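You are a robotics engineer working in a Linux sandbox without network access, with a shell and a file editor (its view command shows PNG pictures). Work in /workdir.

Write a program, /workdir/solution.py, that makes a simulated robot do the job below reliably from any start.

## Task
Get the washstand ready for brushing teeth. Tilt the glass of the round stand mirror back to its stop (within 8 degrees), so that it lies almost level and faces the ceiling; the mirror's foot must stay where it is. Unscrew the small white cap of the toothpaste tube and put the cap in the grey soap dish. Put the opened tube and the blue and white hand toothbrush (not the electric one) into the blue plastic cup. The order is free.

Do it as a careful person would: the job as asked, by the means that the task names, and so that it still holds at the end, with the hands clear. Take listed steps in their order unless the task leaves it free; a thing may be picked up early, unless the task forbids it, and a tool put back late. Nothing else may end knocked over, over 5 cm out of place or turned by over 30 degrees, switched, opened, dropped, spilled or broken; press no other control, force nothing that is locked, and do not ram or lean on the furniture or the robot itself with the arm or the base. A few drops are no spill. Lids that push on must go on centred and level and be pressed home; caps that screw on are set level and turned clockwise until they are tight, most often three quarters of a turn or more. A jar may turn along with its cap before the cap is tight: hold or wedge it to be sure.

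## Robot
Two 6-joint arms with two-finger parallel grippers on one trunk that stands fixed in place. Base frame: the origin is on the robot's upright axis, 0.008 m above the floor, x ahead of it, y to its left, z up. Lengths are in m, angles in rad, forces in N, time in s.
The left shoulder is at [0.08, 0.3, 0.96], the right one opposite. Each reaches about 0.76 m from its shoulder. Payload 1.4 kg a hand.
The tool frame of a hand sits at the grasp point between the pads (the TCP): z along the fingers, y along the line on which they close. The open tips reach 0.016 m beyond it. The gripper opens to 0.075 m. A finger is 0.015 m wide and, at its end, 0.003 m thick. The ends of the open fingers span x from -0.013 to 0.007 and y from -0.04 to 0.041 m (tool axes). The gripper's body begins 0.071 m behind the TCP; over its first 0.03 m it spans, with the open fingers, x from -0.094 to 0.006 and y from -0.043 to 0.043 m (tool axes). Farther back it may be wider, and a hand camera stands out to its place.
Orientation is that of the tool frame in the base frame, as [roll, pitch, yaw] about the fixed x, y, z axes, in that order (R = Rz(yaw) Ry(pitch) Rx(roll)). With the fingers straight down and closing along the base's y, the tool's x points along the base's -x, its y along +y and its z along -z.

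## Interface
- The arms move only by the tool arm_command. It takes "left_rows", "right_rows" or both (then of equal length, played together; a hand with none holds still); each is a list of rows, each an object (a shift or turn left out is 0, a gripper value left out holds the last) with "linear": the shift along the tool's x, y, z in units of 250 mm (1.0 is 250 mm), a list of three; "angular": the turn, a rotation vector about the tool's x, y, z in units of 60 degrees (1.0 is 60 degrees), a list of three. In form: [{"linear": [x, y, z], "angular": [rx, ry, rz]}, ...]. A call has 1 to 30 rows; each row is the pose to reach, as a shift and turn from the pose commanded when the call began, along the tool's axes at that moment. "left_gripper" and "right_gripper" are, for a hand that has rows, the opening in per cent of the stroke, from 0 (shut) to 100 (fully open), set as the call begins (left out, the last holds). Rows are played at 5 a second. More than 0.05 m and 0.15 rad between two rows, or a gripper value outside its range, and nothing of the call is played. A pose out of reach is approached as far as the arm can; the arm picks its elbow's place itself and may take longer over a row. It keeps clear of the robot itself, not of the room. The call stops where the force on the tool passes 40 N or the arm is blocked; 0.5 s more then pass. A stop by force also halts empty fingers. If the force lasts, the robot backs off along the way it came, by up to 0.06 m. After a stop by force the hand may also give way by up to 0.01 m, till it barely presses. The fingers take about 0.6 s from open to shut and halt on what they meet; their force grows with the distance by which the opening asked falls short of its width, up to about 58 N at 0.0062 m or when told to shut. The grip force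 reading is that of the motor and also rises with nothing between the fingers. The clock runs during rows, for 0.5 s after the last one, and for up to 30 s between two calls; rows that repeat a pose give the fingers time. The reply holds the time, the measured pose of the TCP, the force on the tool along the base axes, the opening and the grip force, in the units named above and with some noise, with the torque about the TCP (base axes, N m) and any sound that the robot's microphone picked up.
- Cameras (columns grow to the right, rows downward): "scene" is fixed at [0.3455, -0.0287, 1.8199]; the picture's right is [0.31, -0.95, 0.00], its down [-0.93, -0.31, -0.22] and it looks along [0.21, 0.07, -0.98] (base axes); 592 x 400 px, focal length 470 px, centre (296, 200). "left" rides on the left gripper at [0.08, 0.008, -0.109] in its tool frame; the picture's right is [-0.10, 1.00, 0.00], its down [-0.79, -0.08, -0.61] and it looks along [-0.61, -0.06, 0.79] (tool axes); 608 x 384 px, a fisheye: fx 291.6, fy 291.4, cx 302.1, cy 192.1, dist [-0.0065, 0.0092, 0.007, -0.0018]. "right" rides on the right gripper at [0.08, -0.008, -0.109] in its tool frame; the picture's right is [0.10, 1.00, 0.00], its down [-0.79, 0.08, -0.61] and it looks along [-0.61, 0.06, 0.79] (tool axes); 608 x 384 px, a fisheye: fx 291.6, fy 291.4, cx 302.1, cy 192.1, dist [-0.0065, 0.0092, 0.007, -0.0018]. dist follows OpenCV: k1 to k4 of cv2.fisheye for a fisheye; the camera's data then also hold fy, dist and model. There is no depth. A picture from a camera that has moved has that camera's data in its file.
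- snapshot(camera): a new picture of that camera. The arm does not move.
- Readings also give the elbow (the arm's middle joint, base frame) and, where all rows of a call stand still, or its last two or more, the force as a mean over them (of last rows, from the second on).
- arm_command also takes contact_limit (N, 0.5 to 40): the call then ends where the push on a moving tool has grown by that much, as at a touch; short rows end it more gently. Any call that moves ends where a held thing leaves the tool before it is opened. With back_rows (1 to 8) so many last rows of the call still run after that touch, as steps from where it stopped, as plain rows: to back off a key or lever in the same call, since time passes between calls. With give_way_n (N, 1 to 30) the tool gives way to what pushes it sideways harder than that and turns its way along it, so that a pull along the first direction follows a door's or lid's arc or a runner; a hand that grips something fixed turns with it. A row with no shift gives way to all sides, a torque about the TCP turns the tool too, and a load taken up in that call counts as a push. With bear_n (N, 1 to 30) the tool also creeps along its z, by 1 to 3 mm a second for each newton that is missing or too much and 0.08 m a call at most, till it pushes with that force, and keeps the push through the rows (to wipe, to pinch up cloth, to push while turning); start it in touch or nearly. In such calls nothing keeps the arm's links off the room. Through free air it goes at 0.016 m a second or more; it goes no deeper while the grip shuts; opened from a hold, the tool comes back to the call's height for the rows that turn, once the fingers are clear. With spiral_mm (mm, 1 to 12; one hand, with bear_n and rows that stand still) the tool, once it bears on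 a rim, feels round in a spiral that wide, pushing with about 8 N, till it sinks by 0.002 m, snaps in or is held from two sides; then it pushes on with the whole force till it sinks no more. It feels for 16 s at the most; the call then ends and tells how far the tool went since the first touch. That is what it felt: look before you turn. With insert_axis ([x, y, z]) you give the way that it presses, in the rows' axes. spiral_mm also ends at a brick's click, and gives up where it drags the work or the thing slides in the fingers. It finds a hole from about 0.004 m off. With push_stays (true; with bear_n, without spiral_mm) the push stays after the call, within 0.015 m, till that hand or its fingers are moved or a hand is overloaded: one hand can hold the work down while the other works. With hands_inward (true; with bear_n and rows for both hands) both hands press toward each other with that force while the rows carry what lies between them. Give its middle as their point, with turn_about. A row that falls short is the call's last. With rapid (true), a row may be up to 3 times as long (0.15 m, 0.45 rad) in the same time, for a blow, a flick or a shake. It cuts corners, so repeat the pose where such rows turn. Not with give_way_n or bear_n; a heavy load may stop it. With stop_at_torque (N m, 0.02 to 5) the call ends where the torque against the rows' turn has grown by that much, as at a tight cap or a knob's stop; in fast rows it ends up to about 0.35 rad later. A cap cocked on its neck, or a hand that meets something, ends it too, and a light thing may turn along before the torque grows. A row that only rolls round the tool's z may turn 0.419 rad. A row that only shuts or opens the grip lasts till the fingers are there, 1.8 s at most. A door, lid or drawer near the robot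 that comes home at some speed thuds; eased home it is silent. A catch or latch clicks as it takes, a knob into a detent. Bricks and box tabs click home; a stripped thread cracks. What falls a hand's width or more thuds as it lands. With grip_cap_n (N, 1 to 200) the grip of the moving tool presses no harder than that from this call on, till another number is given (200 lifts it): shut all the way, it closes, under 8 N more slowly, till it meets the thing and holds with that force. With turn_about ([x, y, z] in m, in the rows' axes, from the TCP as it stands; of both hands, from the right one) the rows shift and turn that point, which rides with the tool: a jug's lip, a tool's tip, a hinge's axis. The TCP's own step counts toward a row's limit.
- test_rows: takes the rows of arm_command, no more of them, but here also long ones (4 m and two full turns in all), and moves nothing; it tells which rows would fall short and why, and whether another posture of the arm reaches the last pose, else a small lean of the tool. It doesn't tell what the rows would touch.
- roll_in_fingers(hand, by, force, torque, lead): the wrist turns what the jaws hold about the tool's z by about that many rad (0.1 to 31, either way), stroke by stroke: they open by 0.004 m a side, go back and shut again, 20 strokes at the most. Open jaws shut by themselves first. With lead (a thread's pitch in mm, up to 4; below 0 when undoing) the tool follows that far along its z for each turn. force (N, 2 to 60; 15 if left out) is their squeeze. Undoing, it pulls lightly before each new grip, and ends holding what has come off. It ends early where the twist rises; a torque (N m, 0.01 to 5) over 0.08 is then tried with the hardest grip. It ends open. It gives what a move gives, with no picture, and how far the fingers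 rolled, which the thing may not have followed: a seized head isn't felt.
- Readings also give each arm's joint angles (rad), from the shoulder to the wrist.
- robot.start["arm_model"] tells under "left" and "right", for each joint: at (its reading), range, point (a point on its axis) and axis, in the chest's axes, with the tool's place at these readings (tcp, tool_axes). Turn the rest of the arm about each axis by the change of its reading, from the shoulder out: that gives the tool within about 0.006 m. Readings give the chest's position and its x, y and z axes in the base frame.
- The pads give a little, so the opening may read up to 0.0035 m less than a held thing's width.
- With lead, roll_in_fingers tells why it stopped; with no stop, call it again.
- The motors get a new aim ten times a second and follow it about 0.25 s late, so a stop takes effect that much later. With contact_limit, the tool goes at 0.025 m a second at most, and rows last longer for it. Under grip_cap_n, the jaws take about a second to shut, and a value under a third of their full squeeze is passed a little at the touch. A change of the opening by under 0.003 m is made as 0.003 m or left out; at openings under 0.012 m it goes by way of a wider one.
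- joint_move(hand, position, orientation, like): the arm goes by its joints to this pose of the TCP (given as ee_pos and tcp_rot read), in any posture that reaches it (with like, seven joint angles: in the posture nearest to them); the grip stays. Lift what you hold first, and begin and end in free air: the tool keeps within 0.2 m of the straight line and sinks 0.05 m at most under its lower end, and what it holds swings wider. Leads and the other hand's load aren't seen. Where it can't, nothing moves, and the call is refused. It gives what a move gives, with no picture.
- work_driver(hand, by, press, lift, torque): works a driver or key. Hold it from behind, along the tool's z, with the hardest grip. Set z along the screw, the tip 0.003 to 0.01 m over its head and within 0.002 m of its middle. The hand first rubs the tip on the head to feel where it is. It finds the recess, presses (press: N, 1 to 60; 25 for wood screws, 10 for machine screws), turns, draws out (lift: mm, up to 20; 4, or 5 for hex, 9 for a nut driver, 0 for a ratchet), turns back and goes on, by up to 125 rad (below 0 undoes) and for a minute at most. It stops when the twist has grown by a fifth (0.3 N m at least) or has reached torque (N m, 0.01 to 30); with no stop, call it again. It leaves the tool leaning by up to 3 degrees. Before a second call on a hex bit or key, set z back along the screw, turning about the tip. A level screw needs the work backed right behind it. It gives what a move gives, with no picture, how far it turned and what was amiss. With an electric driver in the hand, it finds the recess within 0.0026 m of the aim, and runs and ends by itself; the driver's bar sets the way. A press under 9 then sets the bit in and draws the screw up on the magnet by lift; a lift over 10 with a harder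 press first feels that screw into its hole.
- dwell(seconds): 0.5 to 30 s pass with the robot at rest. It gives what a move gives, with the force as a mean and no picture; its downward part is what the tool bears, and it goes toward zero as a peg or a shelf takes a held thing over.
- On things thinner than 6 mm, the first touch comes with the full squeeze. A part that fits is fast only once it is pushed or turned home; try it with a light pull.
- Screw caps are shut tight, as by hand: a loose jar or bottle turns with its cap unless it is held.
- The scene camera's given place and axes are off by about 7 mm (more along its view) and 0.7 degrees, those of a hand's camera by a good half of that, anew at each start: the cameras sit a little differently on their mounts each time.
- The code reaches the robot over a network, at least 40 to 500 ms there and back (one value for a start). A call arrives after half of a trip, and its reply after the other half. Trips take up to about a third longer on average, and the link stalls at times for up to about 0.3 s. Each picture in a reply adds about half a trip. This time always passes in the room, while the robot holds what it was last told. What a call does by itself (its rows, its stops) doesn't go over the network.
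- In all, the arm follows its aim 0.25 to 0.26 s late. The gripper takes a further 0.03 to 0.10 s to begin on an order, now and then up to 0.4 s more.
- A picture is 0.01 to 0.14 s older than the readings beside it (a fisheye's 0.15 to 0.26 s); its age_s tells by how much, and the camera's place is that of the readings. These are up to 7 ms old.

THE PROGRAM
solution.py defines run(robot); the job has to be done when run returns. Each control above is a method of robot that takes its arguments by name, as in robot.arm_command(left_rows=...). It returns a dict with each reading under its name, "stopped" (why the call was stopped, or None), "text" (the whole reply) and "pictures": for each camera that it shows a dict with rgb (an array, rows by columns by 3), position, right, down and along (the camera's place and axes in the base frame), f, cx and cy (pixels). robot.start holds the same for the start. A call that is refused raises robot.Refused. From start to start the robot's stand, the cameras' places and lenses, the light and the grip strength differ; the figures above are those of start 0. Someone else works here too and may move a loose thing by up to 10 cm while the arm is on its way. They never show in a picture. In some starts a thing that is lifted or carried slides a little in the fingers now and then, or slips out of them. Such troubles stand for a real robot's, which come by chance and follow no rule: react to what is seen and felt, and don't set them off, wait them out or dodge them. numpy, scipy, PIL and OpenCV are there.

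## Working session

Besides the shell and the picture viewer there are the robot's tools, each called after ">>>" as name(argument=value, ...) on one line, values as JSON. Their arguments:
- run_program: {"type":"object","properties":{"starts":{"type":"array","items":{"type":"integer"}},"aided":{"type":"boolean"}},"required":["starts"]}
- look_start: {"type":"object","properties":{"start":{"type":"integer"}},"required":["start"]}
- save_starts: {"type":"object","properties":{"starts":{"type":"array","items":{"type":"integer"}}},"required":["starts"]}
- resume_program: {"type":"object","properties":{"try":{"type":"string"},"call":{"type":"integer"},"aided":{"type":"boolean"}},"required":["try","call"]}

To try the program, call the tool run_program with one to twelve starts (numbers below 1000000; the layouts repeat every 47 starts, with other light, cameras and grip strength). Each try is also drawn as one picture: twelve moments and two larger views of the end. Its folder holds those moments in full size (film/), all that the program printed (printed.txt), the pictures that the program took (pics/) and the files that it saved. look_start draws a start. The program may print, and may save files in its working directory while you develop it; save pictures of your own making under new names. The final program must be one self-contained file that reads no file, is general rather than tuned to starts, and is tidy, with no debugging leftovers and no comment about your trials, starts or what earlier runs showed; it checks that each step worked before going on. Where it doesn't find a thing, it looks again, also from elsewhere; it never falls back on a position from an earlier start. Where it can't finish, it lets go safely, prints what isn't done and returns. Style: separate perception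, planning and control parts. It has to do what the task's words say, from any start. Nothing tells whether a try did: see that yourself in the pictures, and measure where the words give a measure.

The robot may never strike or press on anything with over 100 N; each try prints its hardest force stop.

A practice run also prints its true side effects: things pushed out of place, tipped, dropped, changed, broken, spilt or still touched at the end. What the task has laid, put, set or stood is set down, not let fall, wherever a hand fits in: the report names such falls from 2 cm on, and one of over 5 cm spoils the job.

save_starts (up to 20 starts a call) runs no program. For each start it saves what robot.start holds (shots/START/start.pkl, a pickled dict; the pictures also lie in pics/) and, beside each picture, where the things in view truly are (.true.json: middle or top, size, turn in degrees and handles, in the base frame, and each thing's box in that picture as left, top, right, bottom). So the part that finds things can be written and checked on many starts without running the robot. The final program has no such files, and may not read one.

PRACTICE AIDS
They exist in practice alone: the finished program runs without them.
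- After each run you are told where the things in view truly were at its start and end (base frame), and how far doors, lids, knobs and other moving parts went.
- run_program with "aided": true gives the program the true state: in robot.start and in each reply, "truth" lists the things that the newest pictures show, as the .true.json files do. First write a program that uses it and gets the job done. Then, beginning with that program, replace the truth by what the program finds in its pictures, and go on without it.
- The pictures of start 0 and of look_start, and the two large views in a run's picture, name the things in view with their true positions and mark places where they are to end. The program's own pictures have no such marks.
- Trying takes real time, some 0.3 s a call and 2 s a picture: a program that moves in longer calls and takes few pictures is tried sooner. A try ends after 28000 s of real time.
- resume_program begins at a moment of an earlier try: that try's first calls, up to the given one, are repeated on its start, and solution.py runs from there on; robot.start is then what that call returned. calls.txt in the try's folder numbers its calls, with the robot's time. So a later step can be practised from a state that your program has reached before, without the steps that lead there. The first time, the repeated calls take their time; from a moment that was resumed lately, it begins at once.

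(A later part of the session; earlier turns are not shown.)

```bash
cd /workdir && ls && ls src dev runs && wc -l src/*.py && cat build.sh && cat src/0*.py src/10_geometry.py src/15_things.py
```

```text
build.sh
dev
pics
runs
shots
solution.py
src
start0
dev:
aik.py
cal5_0.npy
cal5_1.npy
cal5_2.npy
cal5b_0.npy
cal5b_1.npy
cal5b_2.npy
cal5c_0.npy
cal5c_1.npy
cal5c_2.npy
caltrue_0.npy
caltrue_1.npy
caltrue_2.npy
cam.py
common.py
ctl0.py
drop.py
ed.py
errfit.py
evalfind.py
ex1.py
ex2.py
ex3.py
ex4.py
fake.py
fixmos.py
handerr.py
kin.py
lagchk.py
lib.py
m5_0.pkl
m5_1.pkl
m5_2.pkl
mosaic.npz
mosaic.py
mosaic2.npz
reach.py
reg.py
replay.py
shapefit.py
survey.py
t1.py
t2.py
tc_4.pkl
tc_5_0.pkl
tc_5_1.pkl
tc_5_2.pkl
testcal.py
testcal2.py
testcal3.py
texts.py
tfind.py
tfind2.py
thold.py
tlocal.py
tplan.py
track.py
truecam.py
wrap.py

runs:
004_start0
005_start0
005_start1
005_start2
006_start1
007_start0
007_start3
007_start4
008_start0
008_start3
008_start5
009_start10
009_start11
009_start12
009_start13
009_start14
009_start6
009_start7
009_start8
009_start9
010_start10
010_start15
010_start16
010_start17
010_start18
010_start19
011_start14
011_start16
011_start17
011_start9

src:
10_geometry.py
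15_things.py
20_calibration.py
30_finding.py
50_planning.py
60_control.py
70_job.py
   184 src/10_geometry.py
   166 src/15_things.py
   347 src/20_calibration.py
   386 src/30_finding.py
   347 src/50_planning.py
   172 src/60_control.py
   416 src/70_job.py
  2018 total
#!/bin/bash
cd /workdir; cat src/[0-8]*.py "$@" > solution.py; python3 -c "import ast;ast.parse(open('solution.py').read())"
"""Gets a washstand ready for brushing teeth with a two-armed robot.

The file has five parts: geometry, perception, planning, control and the job itself.
Poses are 4x4 matrices in the base frame; lengths are in m, angles in rad, forces in N.
"""
import collections
import contextlib
import functools

import cv2
import numpy as np
from scipy.spatial.transform import Rotation


class StepFailed(Exception):
    """A step did not have the effect that it was meant to have."""


# ======================================================================================
# Geometry: poses and the arms' kinematics
# ======================================================================================

EX, EY, EZ = np.eye(3)
DEG = np.pi / 180
HANDS = ("left", "right")
SIDE = {"left": 1, "right": -1}
OTHER = {"left": "right", "right": "left"}


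def unit(v):
    v = np.asarray(v, float)
    return v / (np.linalg.norm(v, axis=-1, keepdims=True) + 1e-12)


def make_pose(rot, pos):
    rot, pos = np.asarray(rot, float), np.asarray(pos, float)
    pose = np.zeros(np.broadcast_shapes(rot.shape[:-2], pos.shape[:-1]) + (4, 4))
    pose[..., :3, :3], pose[..., :3, 3], pose[..., 3, 3] = rot, pos, 1
    return pose


def shift(vector):
    return make_pose(np.eye(3), vector)


def turn(axis, angle=1.0):
    rotvec = np.asarray(axis, float) * np.asarray(angle, float)[..., None]
    rot = Rotation.from_rotvec(rotvec.reshape(-1, 3)).as_matrix()
    return make_pose(rot.reshape(rotvec.shape[:-1] + (3, 3)), np.zeros(3))


def nudge(six, about=(0, 0, 0)):
    """The motion that turns by six[3:] about a point and shifts by six[:3]."""
    about = np.asarray(about, float)
    return shift(about + six[:3]) @ turn(six[3:]) @ shift(-about)


def inverse(pose):
    return np.linalg.inv(pose)


def place(pose):
    return pose[..., :3, 3]


def axis(pose, i):
    return pose[..., :3, i]


def apply(pose, points):
    """Points (n, 3) moved by one pose, or by each of many."""
    return np.atleast_2d(points) @ np.swapaxes(pose[..., :3, :3], -1, -2) + pose[..., None, :3, 3]


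def difference(a, b):
    """Shift and rotation vector, in base axes, that take pose b to pose a."""
    return np.r_[place(a) - place(b), Rotation.from_matrix(a[:3, :3] @ b[:3, :3].T).as_rotvec()]


def aimed(z, y, pos=(0, 0, 0)):
    """The pose with this z axis whose y axis is nearest to y."""
    z, y = np.broadcast_arrays(unit(z), y)
    x = unit(np.cross(y, z))
    return make_pose(np.stack([x, np.cross(z, x), z], -1), pos)


def heading(angle):
    angle = np.asarray(angle, float)
    return np.stack([np.cos(angle), np.sin(angle), 0 * angle], -1)


def standing(foot, along, yaw):
    """The pose at the foot whose x axis points along and whose y axis is nearest to that yaw."""
    return aimed(along, heading(yaw), foot) @ turn(EY, -np.pi / 2)


def bearing(vector):
    return np.arctan2(vector[..., 1], vector[..., 0])


def skew(v):
    return np.cross(np.eye(3), np.asarray(v)[..., None, :])


def grid(*values):
    """All combinations of the values, as one flat array for each argument."""
    return [g.ravel() for g in np.meshgrid(*values, indexing="ij")]


ARM_ROOT = {hand: np.array([0.06, 0.3 * SIDE[hand], 0.96]) for hand in HANDS}
SHOULDER_OUT, UPPER_ARM, WRIST_LINK, HAND_LENGTH, FINGER_OFFSET = 0.02, 0.264, 0.0741, 0.1662, 0.044
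FOREARM, FOREARM_BEND = np.hypot(0.245, 0.06), np.arctan2(0.06, 0.245)
JOINT_LOW = np.array([-1.6, -0.8, 0.55, -1.35, 0.25, -2.0])
JOINT_HIGH = np.array([1.6, 1.9, 2.8, 1.52, 2.89, 2.0])


def arm_chain(hand, q):
    """The tool's pose and the places of elbow, fourth joint and fifth motor at the joint angles q.

    Both arms count their joints like the right one here.
    """
    q = np.asarray(q, float)
    out, across = heading(q[..., 0]), heading(q[..., 0] + np.pi / 2)
    q2, q3, q4, q5, q6 = (q[..., i, None] for i in range(1, 6))
    shoulder = ARM_ROOT[hand] + SHOULDER_OUT * out
    elbow = shoulder + UPPER_ARM * (np.sin(q2) * out + np.cos(q2) * EZ)
    lean = q2 + q3 - FOREARM_BEND
    fourth = elbow + FOREARM * (np.sin(lean) * out + np.cos(lean) * EZ)
    pitch = q2 + q3 + q4 - np.pi / 2
    ahead, up = np.cos(pitch) * out - np.sin(pitch) * EZ, np.sin(pitch) * out + np.cos(pitch) * EZ
    wrist = fourth + WRIST_LINK * ahead
    z = np.sin(q5) * ahead + np.cos(q5) * across
    x = -np.cos(q6) * up - np.sin(q6) * np.cross(z, up)
    tool = make_pose(np.stack([x, np.cross(z, x), z], -1), wrist + HAND_LENGTH * z + FINGER_OFFSET * x)
    return tool, elbow, fourth, wrist + 0.05 * up


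def arm_angles(hand, tool):
    """Joint angles for a tool pose, and how far the arm could still stretch (below 0: too far)."""
    x, z = axis(tool, 0), axis(tool, 2)
    wrist = place(tool) - HAND_LENGTH * z - FINGER_OFFSET * x - ARM_ROOT[hand]
    q1 = bearing(wrist)
    out, across = heading(q1), heading(q1 + np.pi / 2)
    pitch = np.arctan2(-z[..., 2], (z * out).sum(-1))
    q5 = np.arccos(np.clip((z * across).sum(-1), -1, 1))
    up = np.sin(pitch)[..., None] * out + np.cos(pitch)[..., None] * EZ
    q6 = np.arctan2(-(x * np.cross(z, up)).sum(-1), -(x * up).sum(-1))
    ahead = (wrist * out).sum(-1) - SHOULDER_OUT - WRIST_LINK * np.cos(pitch)
    above = wrist[..., 2] + WRIST_LINK * np.sin(pitch)
    span = np.hypot(ahead, above)
    at_shoulder = np.arccos(np.clip((UPPER_ARM**2 + span**2 - FOREARM**2) / (2 * UPPER_ARM * span), -1, 1))
    at_elbow = np.arccos(np.clip((UPPER_ARM**2 + FOREARM**2 - span**2) / (2 * UPPER_ARM * FOREARM), -1, 1))
    q2 = np.arctan2(ahead, above) - at_shoulder
    q3 = np.pi - at_elbow + FOREARM_BEND
    return np.stack([q1, q2, q3, pitch + np.pi / 2 - q2 - q3, q5, q6], -1), UPPER_ARM + FOREARM - span


def arm_sag(q):
    """How far gravity bends each joint beyond its reading."""
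    q2, q3, q4, q5 = (q[..., i] for i in range(1, 5))
    pitch = q2 + q3 + q4 - np.pi / 2
    upper, fore = UPPER_ARM * np.sin(q2), FOREARM * np.sin(q2 + q3 - FOREARM_BEND)
    hand = (WRIST_LINK + 0.08 * np.sin(q5)) * np.cos(pitch)
    return np.stack([0 * q2, 0.024 * (upper + 0.6 * fore + 0.4 * hand), 0.014 * (fore + 0.7 * hand),
                     0.037 * hand, 0.008 * np.cos(q5) * np.sin(pitch), 0 * q2], -1)


def maximise(score, low, high, count=2000, rounds=5, seed=0, start=None):
    """Random search in a box, narrowing round the best trials. Gives the best trial and its score."""
    rng = np.random.default_rng(seed)
    low, high = np.asarray(low, float), np.asarray(high, float)
    trials = rng.uniform(low, high, (count, len(low)))
    if start is not None:
        trials[0] = start
    scores = score(trials)
    for k in range(rounds):
        best = np.argsort(-scores)[:max(4, 32 >> k)]
        fresh = trials[rng.choice(best, max(count // 6, 200))]
        steps = rng.normal(size=fresh.shape) * (rng.random(fresh.shape) < 0.6)
        fresh = np.clip(fresh + steps * (high - low) * 0.12 * 0.6**k, low, high)
        trials, scores = np.vstack([trials[best], fresh]), np.r_[scores[best], score(fresh)]
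    return trials[scores.argmax()], scores.max()


# ======================================================================================
# Geometry: the shapes of the hands and the things
# ======================================================================================
# Shapes are sets of balls, rows of (x, y, z, radius). The x axis of the tube runs from its crimp
# to its nozzle and its y axis along the crimp; that of the cap from its open end to its top;
# that of the brush from the end of its handle to its head, with the bristles along z.
# Cup, dish and mirror have their origins on the counter; the mirror's glass tilts about y.

TUBE_SHOULDER, TUBE_LENGTH, TUBE_RADIUS, CRIMP_HALF_WIDTH = 0.144, 0.158, 0.0093, 0.0183
CAP_SEAT, CAP_LENGTH, CAP_RADIUS = 0.149, 0.017, 0.0087
BRUSH_LENGTH = 0.19
CUP_HEIGHT, CUP_FOOT_RADIUS, CUP_RIM_RADIUS, CUP_FLOOR = 0.1, 0.0273, 0.0357, 0.004
DISH_HALF, DISH_CORNER, DISH_HEIGHT, DISH_FLOOR = np.array([0.0625, 0.045]), 0.025, 0.024, 0.008
MIRROR_FOOT_RADIUS, MIRROR_PIVOT, MIRROR_RADIUS, MIRROR_STOP = 0.0555, 0.118, 0.0687, 80 * DEG
MIRROR_HALF_THICKNESS = 0.0035
STROKE, TIP_REACH, PAD_MIDDLE = 0.075, 0.016, -0.002


def tube_section(along):
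    """Half width and half thickness of the tube at that distance from its crimp."""
    part = np.clip(np.asarray(along) / TUBE_SHOULDER, 0, 1)
    return CRIMP_HALF_WIDTH + (TUBE_RADIUS - CRIMP_HALF_WIDTH) * part, 0.0005 + (TUBE_RADIUS - 0.0005) * part


def tube_balls():
    along, side = grid(np.linspace(0.003, TUBE_SHOULDER - 0.005, 12), [0, -1, 1])
    width, thickness = tube_section(along)
    body = np.c_[along, side * (width - thickness), 0 * along, thickness + 0.001]
    return np.vstack([body, [TUBE_LENGTH, 0, 0, 0.011]])


SHAPES = {"tube": tube_balls(),
          "cap": np.array([[CAP_LENGTH / 2, 0, 0, 0.011]]),
          "brush": np.array([[x, 0, 0, 0.006] for x in np.linspace(0.006, BRUSH_LENGTH - 0.006, 20)]
                            + [[0.175, 0, 0.005, 0.01]])}
MIDDLES = {"tube": TUBE_LENGTH / 2 * EX, "cap": CAP_LENGTH / 2 * EX, "brush": BRUSH_LENGTH / 2 * EX,
           "cup": CUP_HEIGHT / 2 * EZ, "dish": DISH_HEIGHT / 2 * EZ, "mirror": MIRROR_PIVOT / 2 * EZ}
FINGER = np.array([(x, r, z, r) for z, r, xs in (
    (0.014, 0.002, (0.003, -0.006)), (0.004, 0.004, (0.001, -0.008, -0.016)), (-0.008, 0.006, (-0.001, -0.014, -0.027)),
    (-0.022, 0.009, (-0.003, -0.02, -0.038)), (-0.042, 0.016, (-0.009, -0.035, -0.06))) for x in xs])
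PALM = np.array([(x, y, -0.068, 0.021) for x in (-0.012, -0.046, -0.08) for y in (-0.044, -0.015, 0.015, 0.044)]
                + [(-0.044, 0, -0.095, 0.035), (-0.044, 0, -0.125, 0.035), (-0.044, 0, -0.166, 0.055),
                   (0.082, 0, -0.116, 0.028), (0.05, 0, -0.12, 0.016), (0.02, 0, -0.12, 0.016)])


def moved_balls(pose, balls):
    centres = apply(pose, balls[:, :3])
    return np.concatenate([centres, np.broadcast_to(balls[:, 3:], centres.shape[:-1] + (1,))], -1)


def finger_balls(tool, width):
    finger = FINGER + [0, width / 2, 0, 0]
    return moved_balls(tool, np.vstack([finger, finger * [1, -1, 1, 1]]))


def limb_balls(hand, tool):
    """The forearm, the wrist, the gripper's body and its camera."""
    _, elbow, fourth, motor = arm_chain(hand, arm_angles(hand, tool)[0])
    centres = np.stack([elbow + part * (fourth - elbow) for part in np.linspace(0, 1, 6)] + [motor], -2)
    forearm = np.concatenate([centres, np.full(centres.shape[:-1] + (1,), 0.052)], -1)
    return np.concatenate([moved_balls(tool, PALM), forearm], -2)


def arm_balls(hand, tool, width):
    return np.concatenate([finger_balls(tool, width), limb_balls(hand, tool)], -2)


def gap(some, others):
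    """The distance between two sets of balls."""
    a, b = some.astype(np.float32), np.swapaxes(others, -1, -2).astype(np.float32)
    square = (a[..., :3]**2).sum(-1, keepdims=True) + (b[..., :3, :]**2).sum(-2, keepdims=True)
    distance = np.sqrt(np.abs(square - 2 * a[..., :3] @ b[..., :3, :]))
    return ((distance - b[..., 3:, :]).min(-1) - a[..., 3]).min(-1)


def sight_gap(eyes, points, balls):
    """How far each line from an eye to a point passes the nearest ball, not counting balls round the eye."""
    sight, centres = (points - eyes)[..., None, :], balls[:, :3] - eyes[..., None, :]
    part = np.clip((sight * centres).sum(-1) / (sight**2).sum(-1), 0, 1)
    gaps = np.linalg.norm(centres - part[..., None] * sight, axis=-1) - balls[:, 3]
    return np.where(np.linalg.norm(centres, axis=-1) > balls[:, 3] + 0.005, gaps, 1).min(-1, initial=1)


def dish_outline_distance(xy):
    """How far points in the dish's frame lie outside its rim, seen from above."""
    corner = np.abs(xy) - DISH_HALF + DISH_CORNER
    return np.linalg.norm(np.maximum(corner, 0), axis=-1) + np.minimum(corner.max(-1), 0) - DISH_CORNER


MAP_STEP = 0.002
MAP_XY = np.stack(np.meshgrid(np.arange(0.25, 1.1, MAP_STEP), np.arange(-0.7, 0.7, MAP_STEP), indexing="ij"), -1)


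def map_points(height):
    """A level grid over all that the arms can reach or see well."""
    return np.dstack([MAP_XY, np.full(MAP_XY.shape[:2], height)])


def look_up(table, points):
    """The values that a map has under the points."""
    cells = np.rint((points[..., :2] - MAP_XY[0, 0]) / MAP_STEP).astype(int)
    cells = np.clip(cells, 0, np.array(table.shape) - 1)
    return table[cells[..., 0], cells[..., 1]]


class Washstand:
    """What is known of the counter and the things on it.

    Two maps tell how far each place is inside the counter's edge and from anything that lay there at first.
    A thing has a pose only while it rests at a known place; fallen tells where things left a hand.
    """

    def __init__(self, counter, edge_distances, free_distances):
        self.counter, self.edge_distances, self.free_distances = counter, edge_distances, free_distances
        self.poses, self.fallen = {}, {}
        self.mirror_tilt, self.capped = 0.0, True

    def middle(self, name):
        return apply(self.poses[name], MIDDLES[name])[0]

    def _local(self, name, points):
        return (points - place(self.poses[name])) @ self.poses[name][:3, :3]

    def over_dish(self, points):
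        if "dish" not in self.poses:
            return np.zeros(points.shape[:-1], bool)
        return dish_outline_distance(self._local("dish", points)[..., :2]) < -0.006

    def cup_holds(self, name):
        if name not in self.poses or "cup" not in self.poses:
            return False
        foot = place(self.poses[name]) - place(self.poses["cup"])
        return np.hypot(*foot[:2]) < CUP_RIM_RADIUS and foot[2] < CUP_HEIGHT / 2 and self.poses[name][2, 0] > 0.6

    def screens(self, skip=()):
        """Balls that stand for the cup and the mirror's tilted glass, which hide what is behind them."""
        shapes = {"mirror": np.c_[0.045 * heading(np.arange(6) * np.pi / 3) + MIRROR_PIVOT * EZ, np.full(6, 0.028)],
                  "cup": np.array([[0, 0, 0.02, 0.03], [0, 0, 0.05, 0.034], [0, 0, 0.08, 0.04]])}
        present = [moved_balls(self.poses[name], shapes[name]) for name in shapes if name in self.poses and name not in skip]
        return np.vstack([np.zeros((0, 4)), *present])

    def _distance(self, name, points):
        local = self._local(name, points)
        radius, height = np.hypot(local[..., 0], local[..., 1]), local[..., 2]
        if name == "cup":
            wall = np.interp(height, [0, CUP_HEIGHT], [CUP_FOOT_RADIUS, CUP_RIM_RADIUS]) - 0.001
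            return np.hypot(radius - wall, np.maximum(height - CUP_HEIGHT, 0)) - 0.001
        if name == "dish":
            outside = dish_outline_distance(local[..., :2]) + 0.004
            return np.hypot(outside, np.maximum(height - DISH_HEIGHT + 0.004, 0)) - 0.004
        above = height - MIRROR_PIVOT - 0.01 - MIRROR_RADIUS * np.cos(self.mirror_tilt)
        return np.maximum(radius - MIRROR_RADIUS - 0.012, above)

    def clearance(self, balls, skip=()):
        """The distance of the balls from the counter and from all things but those to skip."""
        gaps = [np.ones(balls.shape[:-2])]
        if "counter" not in skip:
            gaps.append((balls[..., 2] - balls[..., 3]).min(-1) - self.counter)
        for name in set(self.poses) - set(skip):
            if name in SHAPES:
                gaps.append(gap(balls, moved_balls(self.poses[name], SHAPES[name])))
            else:
                gaps.append((self._distance(name, balls[..., :3]) - balls[..., 3]).min(-1))
        return np.min(gaps, 0)

cat: 'src/0*.py': No such file or directory
```

```bash
cd /workdir && cat src/70_job.py
```

```text
# ======================================================================================
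# The job: its steps, each of which checks its effect and can be taken up again
# ======================================================================================

# How a thing is held: the fingers' opening before, their force, and the widths that they may then have.
Grasp = collections.namedtuple("Grasp", "opening force widths")
GRASPS = {"tube": Grasp(0.045, 20, (0.012, 0.028)), "flat tube": Grasp(0.04, 25, (0.004, 0.016)),
          "brush": Grasp(0.027, 20, (0.004, 0.016)), "cap": Grasp(0.036, 20, (0.013, 0.023)),
          "tight cap": Grasp(0.038, 200, (0.013, 0.021))}
EMPTY_WIDTH = 0.003
HELD_AT = {"tube": (0.12, 0.125), "brush": (0.115, 0.12), "cap": (CAP_LENGTH / 2, CAP_LENGTH / 2)}
TWIST, MOST_STROKES, TEST_PULL = 2.2, 12, 0.012
ATTEMPTS = 6


def displacement(name, one, other):
    """How far any part of a thing that can be carried is apart in two poses."""
    points = SHAPES[name][:, :3]
    return np.linalg.norm(apply(one, points) - apply(other, points), axis=1).max()


class Job:
    def __init__(self, robot):
        self.driver = Driver(robot)
        self.calibration, self.arms = self.driver.calibration, self.driver.arms
        self.washstand = self.finder = self.planner = None
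        self.doubted = set()

    # ---------------------------------------------------------------------------- moving

    def go(self, hand, goal):
        if np.abs(self.arms[hand].goal - goal).max() > 0.002:
            self.driver.follow({hand: self.planner.route(hand, goal)}, Driver.CARRY if self.arms[hand].load else Driver.FAST)
        self.check_loads()

    def swing_both(self, goals):
        self.driver.follow({hand: joint_path(hand, self.arms[hand].goal, goals[hand]) for hand in HANDS}, Driver.FAST)

    def enter(self, hand, way_out, goal):
        """Goes straight into a tight spot, correcting its course shortly before and at the goal."""
        self.arms[hand].way_out = way_out
        self.driver.straight(hand, way_out)
        for pose, tolerance in ((shift(0.012 * unit(place(way_out) - place(goal))) @ goal, 0.0015), (goal, 0.0015)):
            self.driver.straight(hand, pose)
            self.driver.settle(hand, tolerance)

    def leave(self, hand):
        arm = self.arms[hand]
        if arm.way_out is not None:
            way_out, arm.way_out = arm.way_out, None
            self.driver.straight(hand, way_out)

    def make_room(self, hand, spot):
        self.go(hand, self.planner.aside(hand, spot) if self.arms[hand].load else REST[hand])

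    def grip(self, hand, kind):
        low, high = GRASPS[kind].widths
        if not low < self.driver.grip(hand, GRASPS[kind].force) < high:
            raise StepFailed(f"the {hand} hand did not get hold of the {kind}")

    def release(self, hand):
        arm = self.arms[hand]
        if arm.load:
            self.washstand.poses[arm.load], arm.load = arm.tool @ arm.hold, None
        self.driver.open(hand, arm.width + RELEASE)

    def check_loads(self):
        lost = [arm for arm in self.arms.values() if arm.load and arm.width < EMPTY_WIDTH]
        names = [arm.load for arm in lost]
        for arm in lost:
            self.washstand.fallen[arm.load], arm.load = apply(arm.tool @ arm.hold, MIDDLES[arm.load])[0], None
        if lost:
            raise StepFailed(f"slipped out of the fingers: {', '.join(names)}")

    def recover(self):
        """Gets both hands out of tight spots, and the empty ones out of the way."""
        with contextlib.suppress(StepFailed):
            self.driver.wait(2.0)
            self.check_loads()
        for arm in sorted(self.arms.values(), key=lambda arm: arm.load is not None):
            with contextlib.suppress(StepFailed):
                if arm.load is None and arm.width < 0.025:
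                    self.release(arm.hand)
                self.leave(arm.hand)
        for hand in HANDS + HANDS:
            with contextlib.suppress(StepFailed):
                if self.arms[hand].load is None:
                    self.go(hand, REST[hand])

    # --------------------------------------------------------------------------- looking

    def look(self, hand):
        """Pictures from all cameras, that of this hand first."""
        views = [self.driver.look(camera) for camera in (hand, OTHER[hand], "scene")]
        self.check_loads()
        return views

    def watch(self, hand, points, other_tools=(), shunned=None):
        """Points the hand's camera at the points, if the hand is free and can get there."""
        if self.arms[hand].load is None:
            try:
                goal = self.planner.lookout(hand, np.atleast_2d(points), other_tools, shunned)
            except StepFailed:
                goal = REST[hand]
            self.go(hand, goal)

    def survey(self):
        """Looks over the counter from many sides, to calibrate the robot and to find the things."""
        self.driver.follow({hand: straight_path(self.arms[hand].goal, RAISED[hand]) for hand in HANDS}, Driver.CARRY)
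        self.swing_both(REST)
        scene, views = self.driver.look("scene"), []
        for poses in zip(*(SURVEY[hand] for hand in HANDS)):
            self.swing_both(dict(zip(HANDS, poses)))
            views += [self.driver.look(hand) for hand in HANDS]
        self.swing_both(REST)
        unused = [view for view in views if not self.calibration.add_view(scene, view)]
        for view in unused:
            self.calibration.add_view(scene, view)
        for hand in HANDS:
            if self.calibration.view_count(hand) < 4:
                raise StepFailed(f"the {hand} arm could not be calibrated")
            self.calibration.add_fingertips([view for view in views if view.camera == hand])
        for view in [scene] + views:
            self.calibration.locate(view)
        self.washstand = map_counter(scene, self.calibration.counter)
        self.finder, self.planner = Finder(self.washstand, self.arms, scene), Planner(self.calibration, self.arms, self.washstand)
        for name in PATCHES:
            self.finder.on_counter(name, [scene] + views)

    def sight(self, name, views):
        """Updates a resting thing's pose from the pictures; tells whether it was seen."""
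        if name == "cap":
            self.finder.on_counter("dish", views)
            return self.finder.loose_cap(views)
        if name in SHAPES and self.washstand.cup_holds(name):
            return self.finder.on_counter("cup", views) and self.finder.in_cup(name, views)
        return self.finder.on_counter(name, views)

    def search(self, name):
        """Looks for a thing where it was last and then all over the counter."""
        washstand = self.washstand
        last = washstand.middle(name) if name in washstand.poses else washstand.fallen.get(name)
        spots = ([] if last is None else [last[:2], last[:2]]) + [(0.6, y) for y in (0, -0.25, 0.25)]
        for count, spot in enumerate(spots):
            for hand, arm in self.arms.items():
                self.watch(hand, np.r_[spot, washstand.counter + 0.03], shunned=place(arm.tool @ self.calibration.mount(hand)))
            if self.sight(name, self.look("right")):
                return
            if count > 0:
                washstand.poses.pop(name, None)
        raise StepFailed(f"the {name} was not found")

    def know(self, *names):
        for name in names:
            if name not in self.washstand.poses or name in self.doubted:
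                self.search(name)
                self.doubted.discard(name)
                self.recover()

    def confirm(self, name, views):
        """Gives the small motion from a thing's known pose to where the first view has it; fails if it has gone."""
        before, middle = self.washstand.poses[name], self.washstand.middle(name)
        fit = self.sight(name, views)
        if not fit:
            self.doubted.add(name)
            raise StepFailed(f"the {name} was not seen at its place")
        change = apply(fit.as_seen, MIDDLES[name])[0] - middle
        yaw = difference(fit.pose, before)[5] if name in ("tube", "brush", "mirror") else 0.0
        if np.linalg.norm(change) > 0.015 or abs(yaw) > 10 * DEG:
            raise StepFailed(f"the {name} has moved")
        return nudge(np.r_[change, 0, 0, yaw], middle)

    def track(self, holder, views):
        """Updates the hand's hold from the pictures; gives how far its load has slid."""
        arm = self.arms[holder]
        before = arm.hold
        if not self.finder.in_hand(holder, views):
            raise StepFailed(f"the {arm.load} was not seen in the {holder} hand")
        return displacement(arm.load, before, arm.hold)

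    # -------------------------------------------------------------------------- handling

    def pick_up(self, hand, name, tool):
        arm = self.arms[hand]
        self.watch(OTHER[hand], apply(self.washstand.poses[name], np.outer([0.4, 0.8, 1.2], MIDDLES[name])), [tool, lifted(tool)])
        self.driver.open(hand, GRASPS[name].opening)
        self.go(hand, lifted(tool))
        tool = self.confirm(name, self.look(hand)) @ tool
        self.enter(hand, lifted(tool), tool)
        self.doubted.add(name)
        self.grip(hand, name)
        arm.load, arm.hold = name, centred(inverse(arm.tool) @ self.washstand.poses.pop(name))
        self.washstand.fallen.pop(name, None)
        self.leave(hand)
        if name != "cap":
            self.finder.in_hand(hand, self.look(hand))

    def lay_down(self, hand):
        name, tool = self.arms[hand].load, self.planner.lay_on_counter(hand)
        self.go(hand, lifted(tool))
        self.enter(hand, lifted(tool), tool)
        self.release(hand)
        self.doubted.add(name)
        self.recover()

    def fetch(self, name, tilts, camera_side):
        """Gets a lying thing into the right hand. If it lies badly for that, either hand first lays it anew."""
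        self.know(name)
        opening = GRASPS[name].opening
        try:
            tool = self.planner.pick("right", name, [HELD_AT[name], tilts, (camera_side, camera_side)], opening)
        except StepFailed:
            self.lay_anew(name)
            raise
        self.pick_up("right", name, tool)

    def lay_anew(self, name):
        any_grip = [(1.1 * MIDDLES[name][0], 1.3 * MIDDLES[name][0]), (-0.44, 0.9), (-1, 1)]
        for hand in ("right", "left"):
            if self.arms[hand].load is None:
                try:
                    tool = self.planner.pick(hand, name, any_grip, GRASPS[name].opening)
                except StepFailed:
                    continue
                self.pick_up(hand, name, tool)
                self.recover()
                self.check_holding(hand, name)
                self.lay_down(hand)
                return

    def check_holding(self, hand, name):
        if self.arms[hand].load != name:
            raise StepFailed(f"the {name} is not in the {hand} hand")

    def meet(self, holder, kind, grip, ranges, twist=0.0):
        """Brings the other hand's open fingers round the holder's load; gives their grip on it."""
        taker, arm = OTHER[holder], self.arms[holder]
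        self.go(taker, REST[taker])
        holding, taking = self.planner.meeting(holder, grip, ranges, GRASPS[kind].opening, twist)
        self.go(holder, holding)
        self.driver.settle(holder, 0.002)
        self.driver.open(taker, GRASPS[kind].opening)
        self.go(taker, backed_off(arm.tool @ arm.hold @ taking))
        if self.track(holder, self.look(taker)) > 0.012:
            raise StepFailed(f"the {arm.load} has slid in the {holder} hand")
        goal = arm.tool @ arm.hold @ taking
        self.enter(taker, backed_off(goal), goal)
        return taking

    def hand_over(self, giver, kind, grip, ranges):
        giving, taking = self.arms[giver], self.arms[OTHER[giver]]
        self.meet(giver, kind, grip, ranges)
        self.grip(taking.hand, kind)
        taking.load, taking.hold, taking.way_out = giving.load, centred(inverse(taking.tool) @ giving.tool @ giving.hold), None
        giving.load, giving.way_out = None, backed_off(giving.goal)
        self.release(giver)
        self.leave(giver)
        self.finder.in_hand(taking.hand, self.look(taking.hand))

    def free_hand(self, hand, but=None):
        if self.arms[hand].load not in (None, but):
            self.lay_down(hand)

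    # ----------------------------------------------------------------------------- steps

    def tilt_mirror(self):
        washstand, arm = self.washstand, self.arms["left"]
        self.know("mirror")
        stroke = self.planner.mirror_stroke(0.002)
        self.driver.open("left", 0.02)
        self.go("left", stroke[0])
        stroke = self.confirm("mirror", self.look("left")) @ stroke
        self.driver.straight("left", stroke[0])
        try:
            self.driver.follow({"left": stroke}, Driver.CREEP)
            self.driver.settle("left", 0.003)
        finally:
            arm.way_out = shift([-0.03, 0, 0.05]) @ arm.goal
        self.leave("left")
        self.watch("left", apply(washstand.poses["mirror"], MIRROR_PIVOT * EZ))
        if not self.finder.mirror_tilt(self.look("left")):
            raise StepFailed("the mirror's glass was not seen")
        self.go("left", REST["left"])

    def unscrew_cap(self):
        left, right = self.arms["left"], self.arms["right"]
        if left.load != "tube":
            if right.load != "tube":
                self.fetch("tube", (0, 50 * DEG), 1)
            self.hand_over("right", "flat tube", flat_grip, [(0.06, 0.07), (-0.2, 0.5), (-1, 1), (-1, 1)])
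        grip = self.meet("left", "tight cap", cap_grip, [(-np.pi, np.pi)], TWIST)
        turns = turn(EX, np.linspace(0, TWIST, 200))
        for _ in range(MOST_STROKES):
            self.track("left", self.look("right"))
            stroke = left.tool @ left.hold @ turns @ grip
            self.driver.straight("right", stroke[0])
            self.driver.settle("right", 0.0015)
            self.grip("right", "tight cap")
            self.driver.follow({"right": stroke}, Driver.FAST)
            right.way_out = backed_off(stroke[-1])
            if self.cap_comes_off():
                self.washstand.capped, right.load, right.hold = False, "cap", CAP_HOLD
                self.leave("right")
                return
            self.driver.straight("right", stroke[-1])
            self.driver.open("right", GRASPS["tight cap"].opening)
            self.driver.follow({"right": stroke[::-1]}, Driver.FAST)
            right.way_out = backed_off(stroke[0])

    def cap_comes_off(self):
        """Pulls lightly at the cap: the soft arms part only if it is free."""
        left, right = self.arms["left"], self.arms["right"]
        before = inverse(left.tool @ left.hold) @ right.tool
        self.driver.straight("right", backed_off(right.goal, TEST_PULL), Driver.CREEP)
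        travel = place(inverse(left.tool @ left.hold) @ right.tool)[0] - place(before)[0]
        self.check_loads()
        return travel > 0.6 * TEST_PULL

    def put_cap_in_dish(self):
        self.free_hand("right", but="cap")
        if self.arms["right"].load is None:
            self.know("dish", "cap")
            if self.cap_is_in_dish():
                return
            self.fetch("cap", (0, 50 * DEG), 1)
        self.know("dish")
        self.make_room("left", self.washstand.middle("dish"))
        tool = self.planner.lay_in_dish("right")
        self.go("right", lifted(tool))
        tool = self.confirm("dish", self.look("right")) @ tool
        self.enter("right", lifted(tool), tool)
        self.release("right")
        self.doubted.add("cap")
        self.leave("right")
        self.know("cap")

    def put_in_cup(self, name):
        left, right = self.arms["left"], self.arms["right"]
        self.free_hand("right", but=name)
        self.free_hand("left", but=name)
        self.know("cup")
        tilts = self.planner.cup_tilts("right", HELD_AT[name][0])
        if left.load == name:
            self.hand_over("left", name, upright_grip, [HELD_AT[name], tilts, (-0.5, 3.5)])
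        elif right.load != name:
            self.know(name)
            if self.is_in_cup(name):
                return
            self.fetch(name, tilts, -1)
        self.go("left", REST["left"])
        cup, loads = shift(place(self.washstand.poses["cup"])), self.planner.stand_in_cup("right")
        tools = cup @ loads @ inverse(right.hold)
        self.watch("left", apply(cup, np.outer([0.03, 0.1, 0.2], EZ)), [*tools, backed_off(tools[1])])
        self.go("right", tools[0])
        views = self.look("left")
        cup = self.confirm("cup", views) @ cup
        if self.track("right", views) > 0.012:
            raise StepFailed(f"the {name} has slid in the right hand")
        above, within = cup @ loads @ inverse(right.hold)
        self.enter("right", above, within)
        self.confirm("cup", self.look("left"))
        right.way_out = backed_off(within)
        self.release("right")
        self.doubted.add(name)
        self.leave("right")
        self.go("right", REST["right"])
        if self.sight(name, self.look("left")):
            self.doubted.discard(name)

    # ------------------------------------------------------------------------- the whole

    def mirror_is_tilted(self):
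        return self.washstand.mirror_tilt > MIRROR_STOP - 5 * DEG

    def cap_is_in_dish(self):
        seen = "cap" in self.washstand.poses and "cap" not in self.doubted
        return seen and self.washstand.over_dish(self.washstand.middle("cap"))

    def is_in_cup(self, name):
        return name not in self.doubted and self.washstand.cup_holds(name)

    def attempt(self, step, done):
        for _ in range(ATTEMPTS):
            if done():
                break
            try:
                step()
            except StepFailed as failure:
                print(f"Setback: {failure}")
                if self.planner:
                    self.recover()
        return done()

    def do(self):
        """Does the job and gives what is not done."""
        if not self.attempt(self.survey, lambda: self.planner is not None):
            return ["anything: the washstand could not be surveyed"]
        goals = {
            "tilting the mirror's glass back": (self.tilt_mirror, self.mirror_is_tilted),
            "unscrewing the cap": (self.unscrew_cap, lambda: not self.washstand.capped),
            "putting the cap in the soap dish": (self.put_cap_in_dish, self.cap_is_in_dish),
            "putting the tube in the cup": (lambda: self.put_in_cup("tube"), lambda: self.is_in_cup("tube")),
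            "putting the toothbrush in the cup": (lambda: self.put_in_cup("brush"), lambda: self.is_in_cup("brush")),
        }
        for step, done in goals.values():
            if step != self.put_cap_in_dish or not self.washstand.capped:
                self.attempt(step, done)
        for hand, arm in self.arms.items():
            self.attempt(lambda: self.lay_down(hand), lambda: arm.load is None)
        self.recover()
        return [what for what, (_, done) in goals.items() if not done()]


def run(robot):
    undone = Job(robot).do()
    print("Not done: " + "; ".join(undone) if undone else "The washstand is ready.")
```

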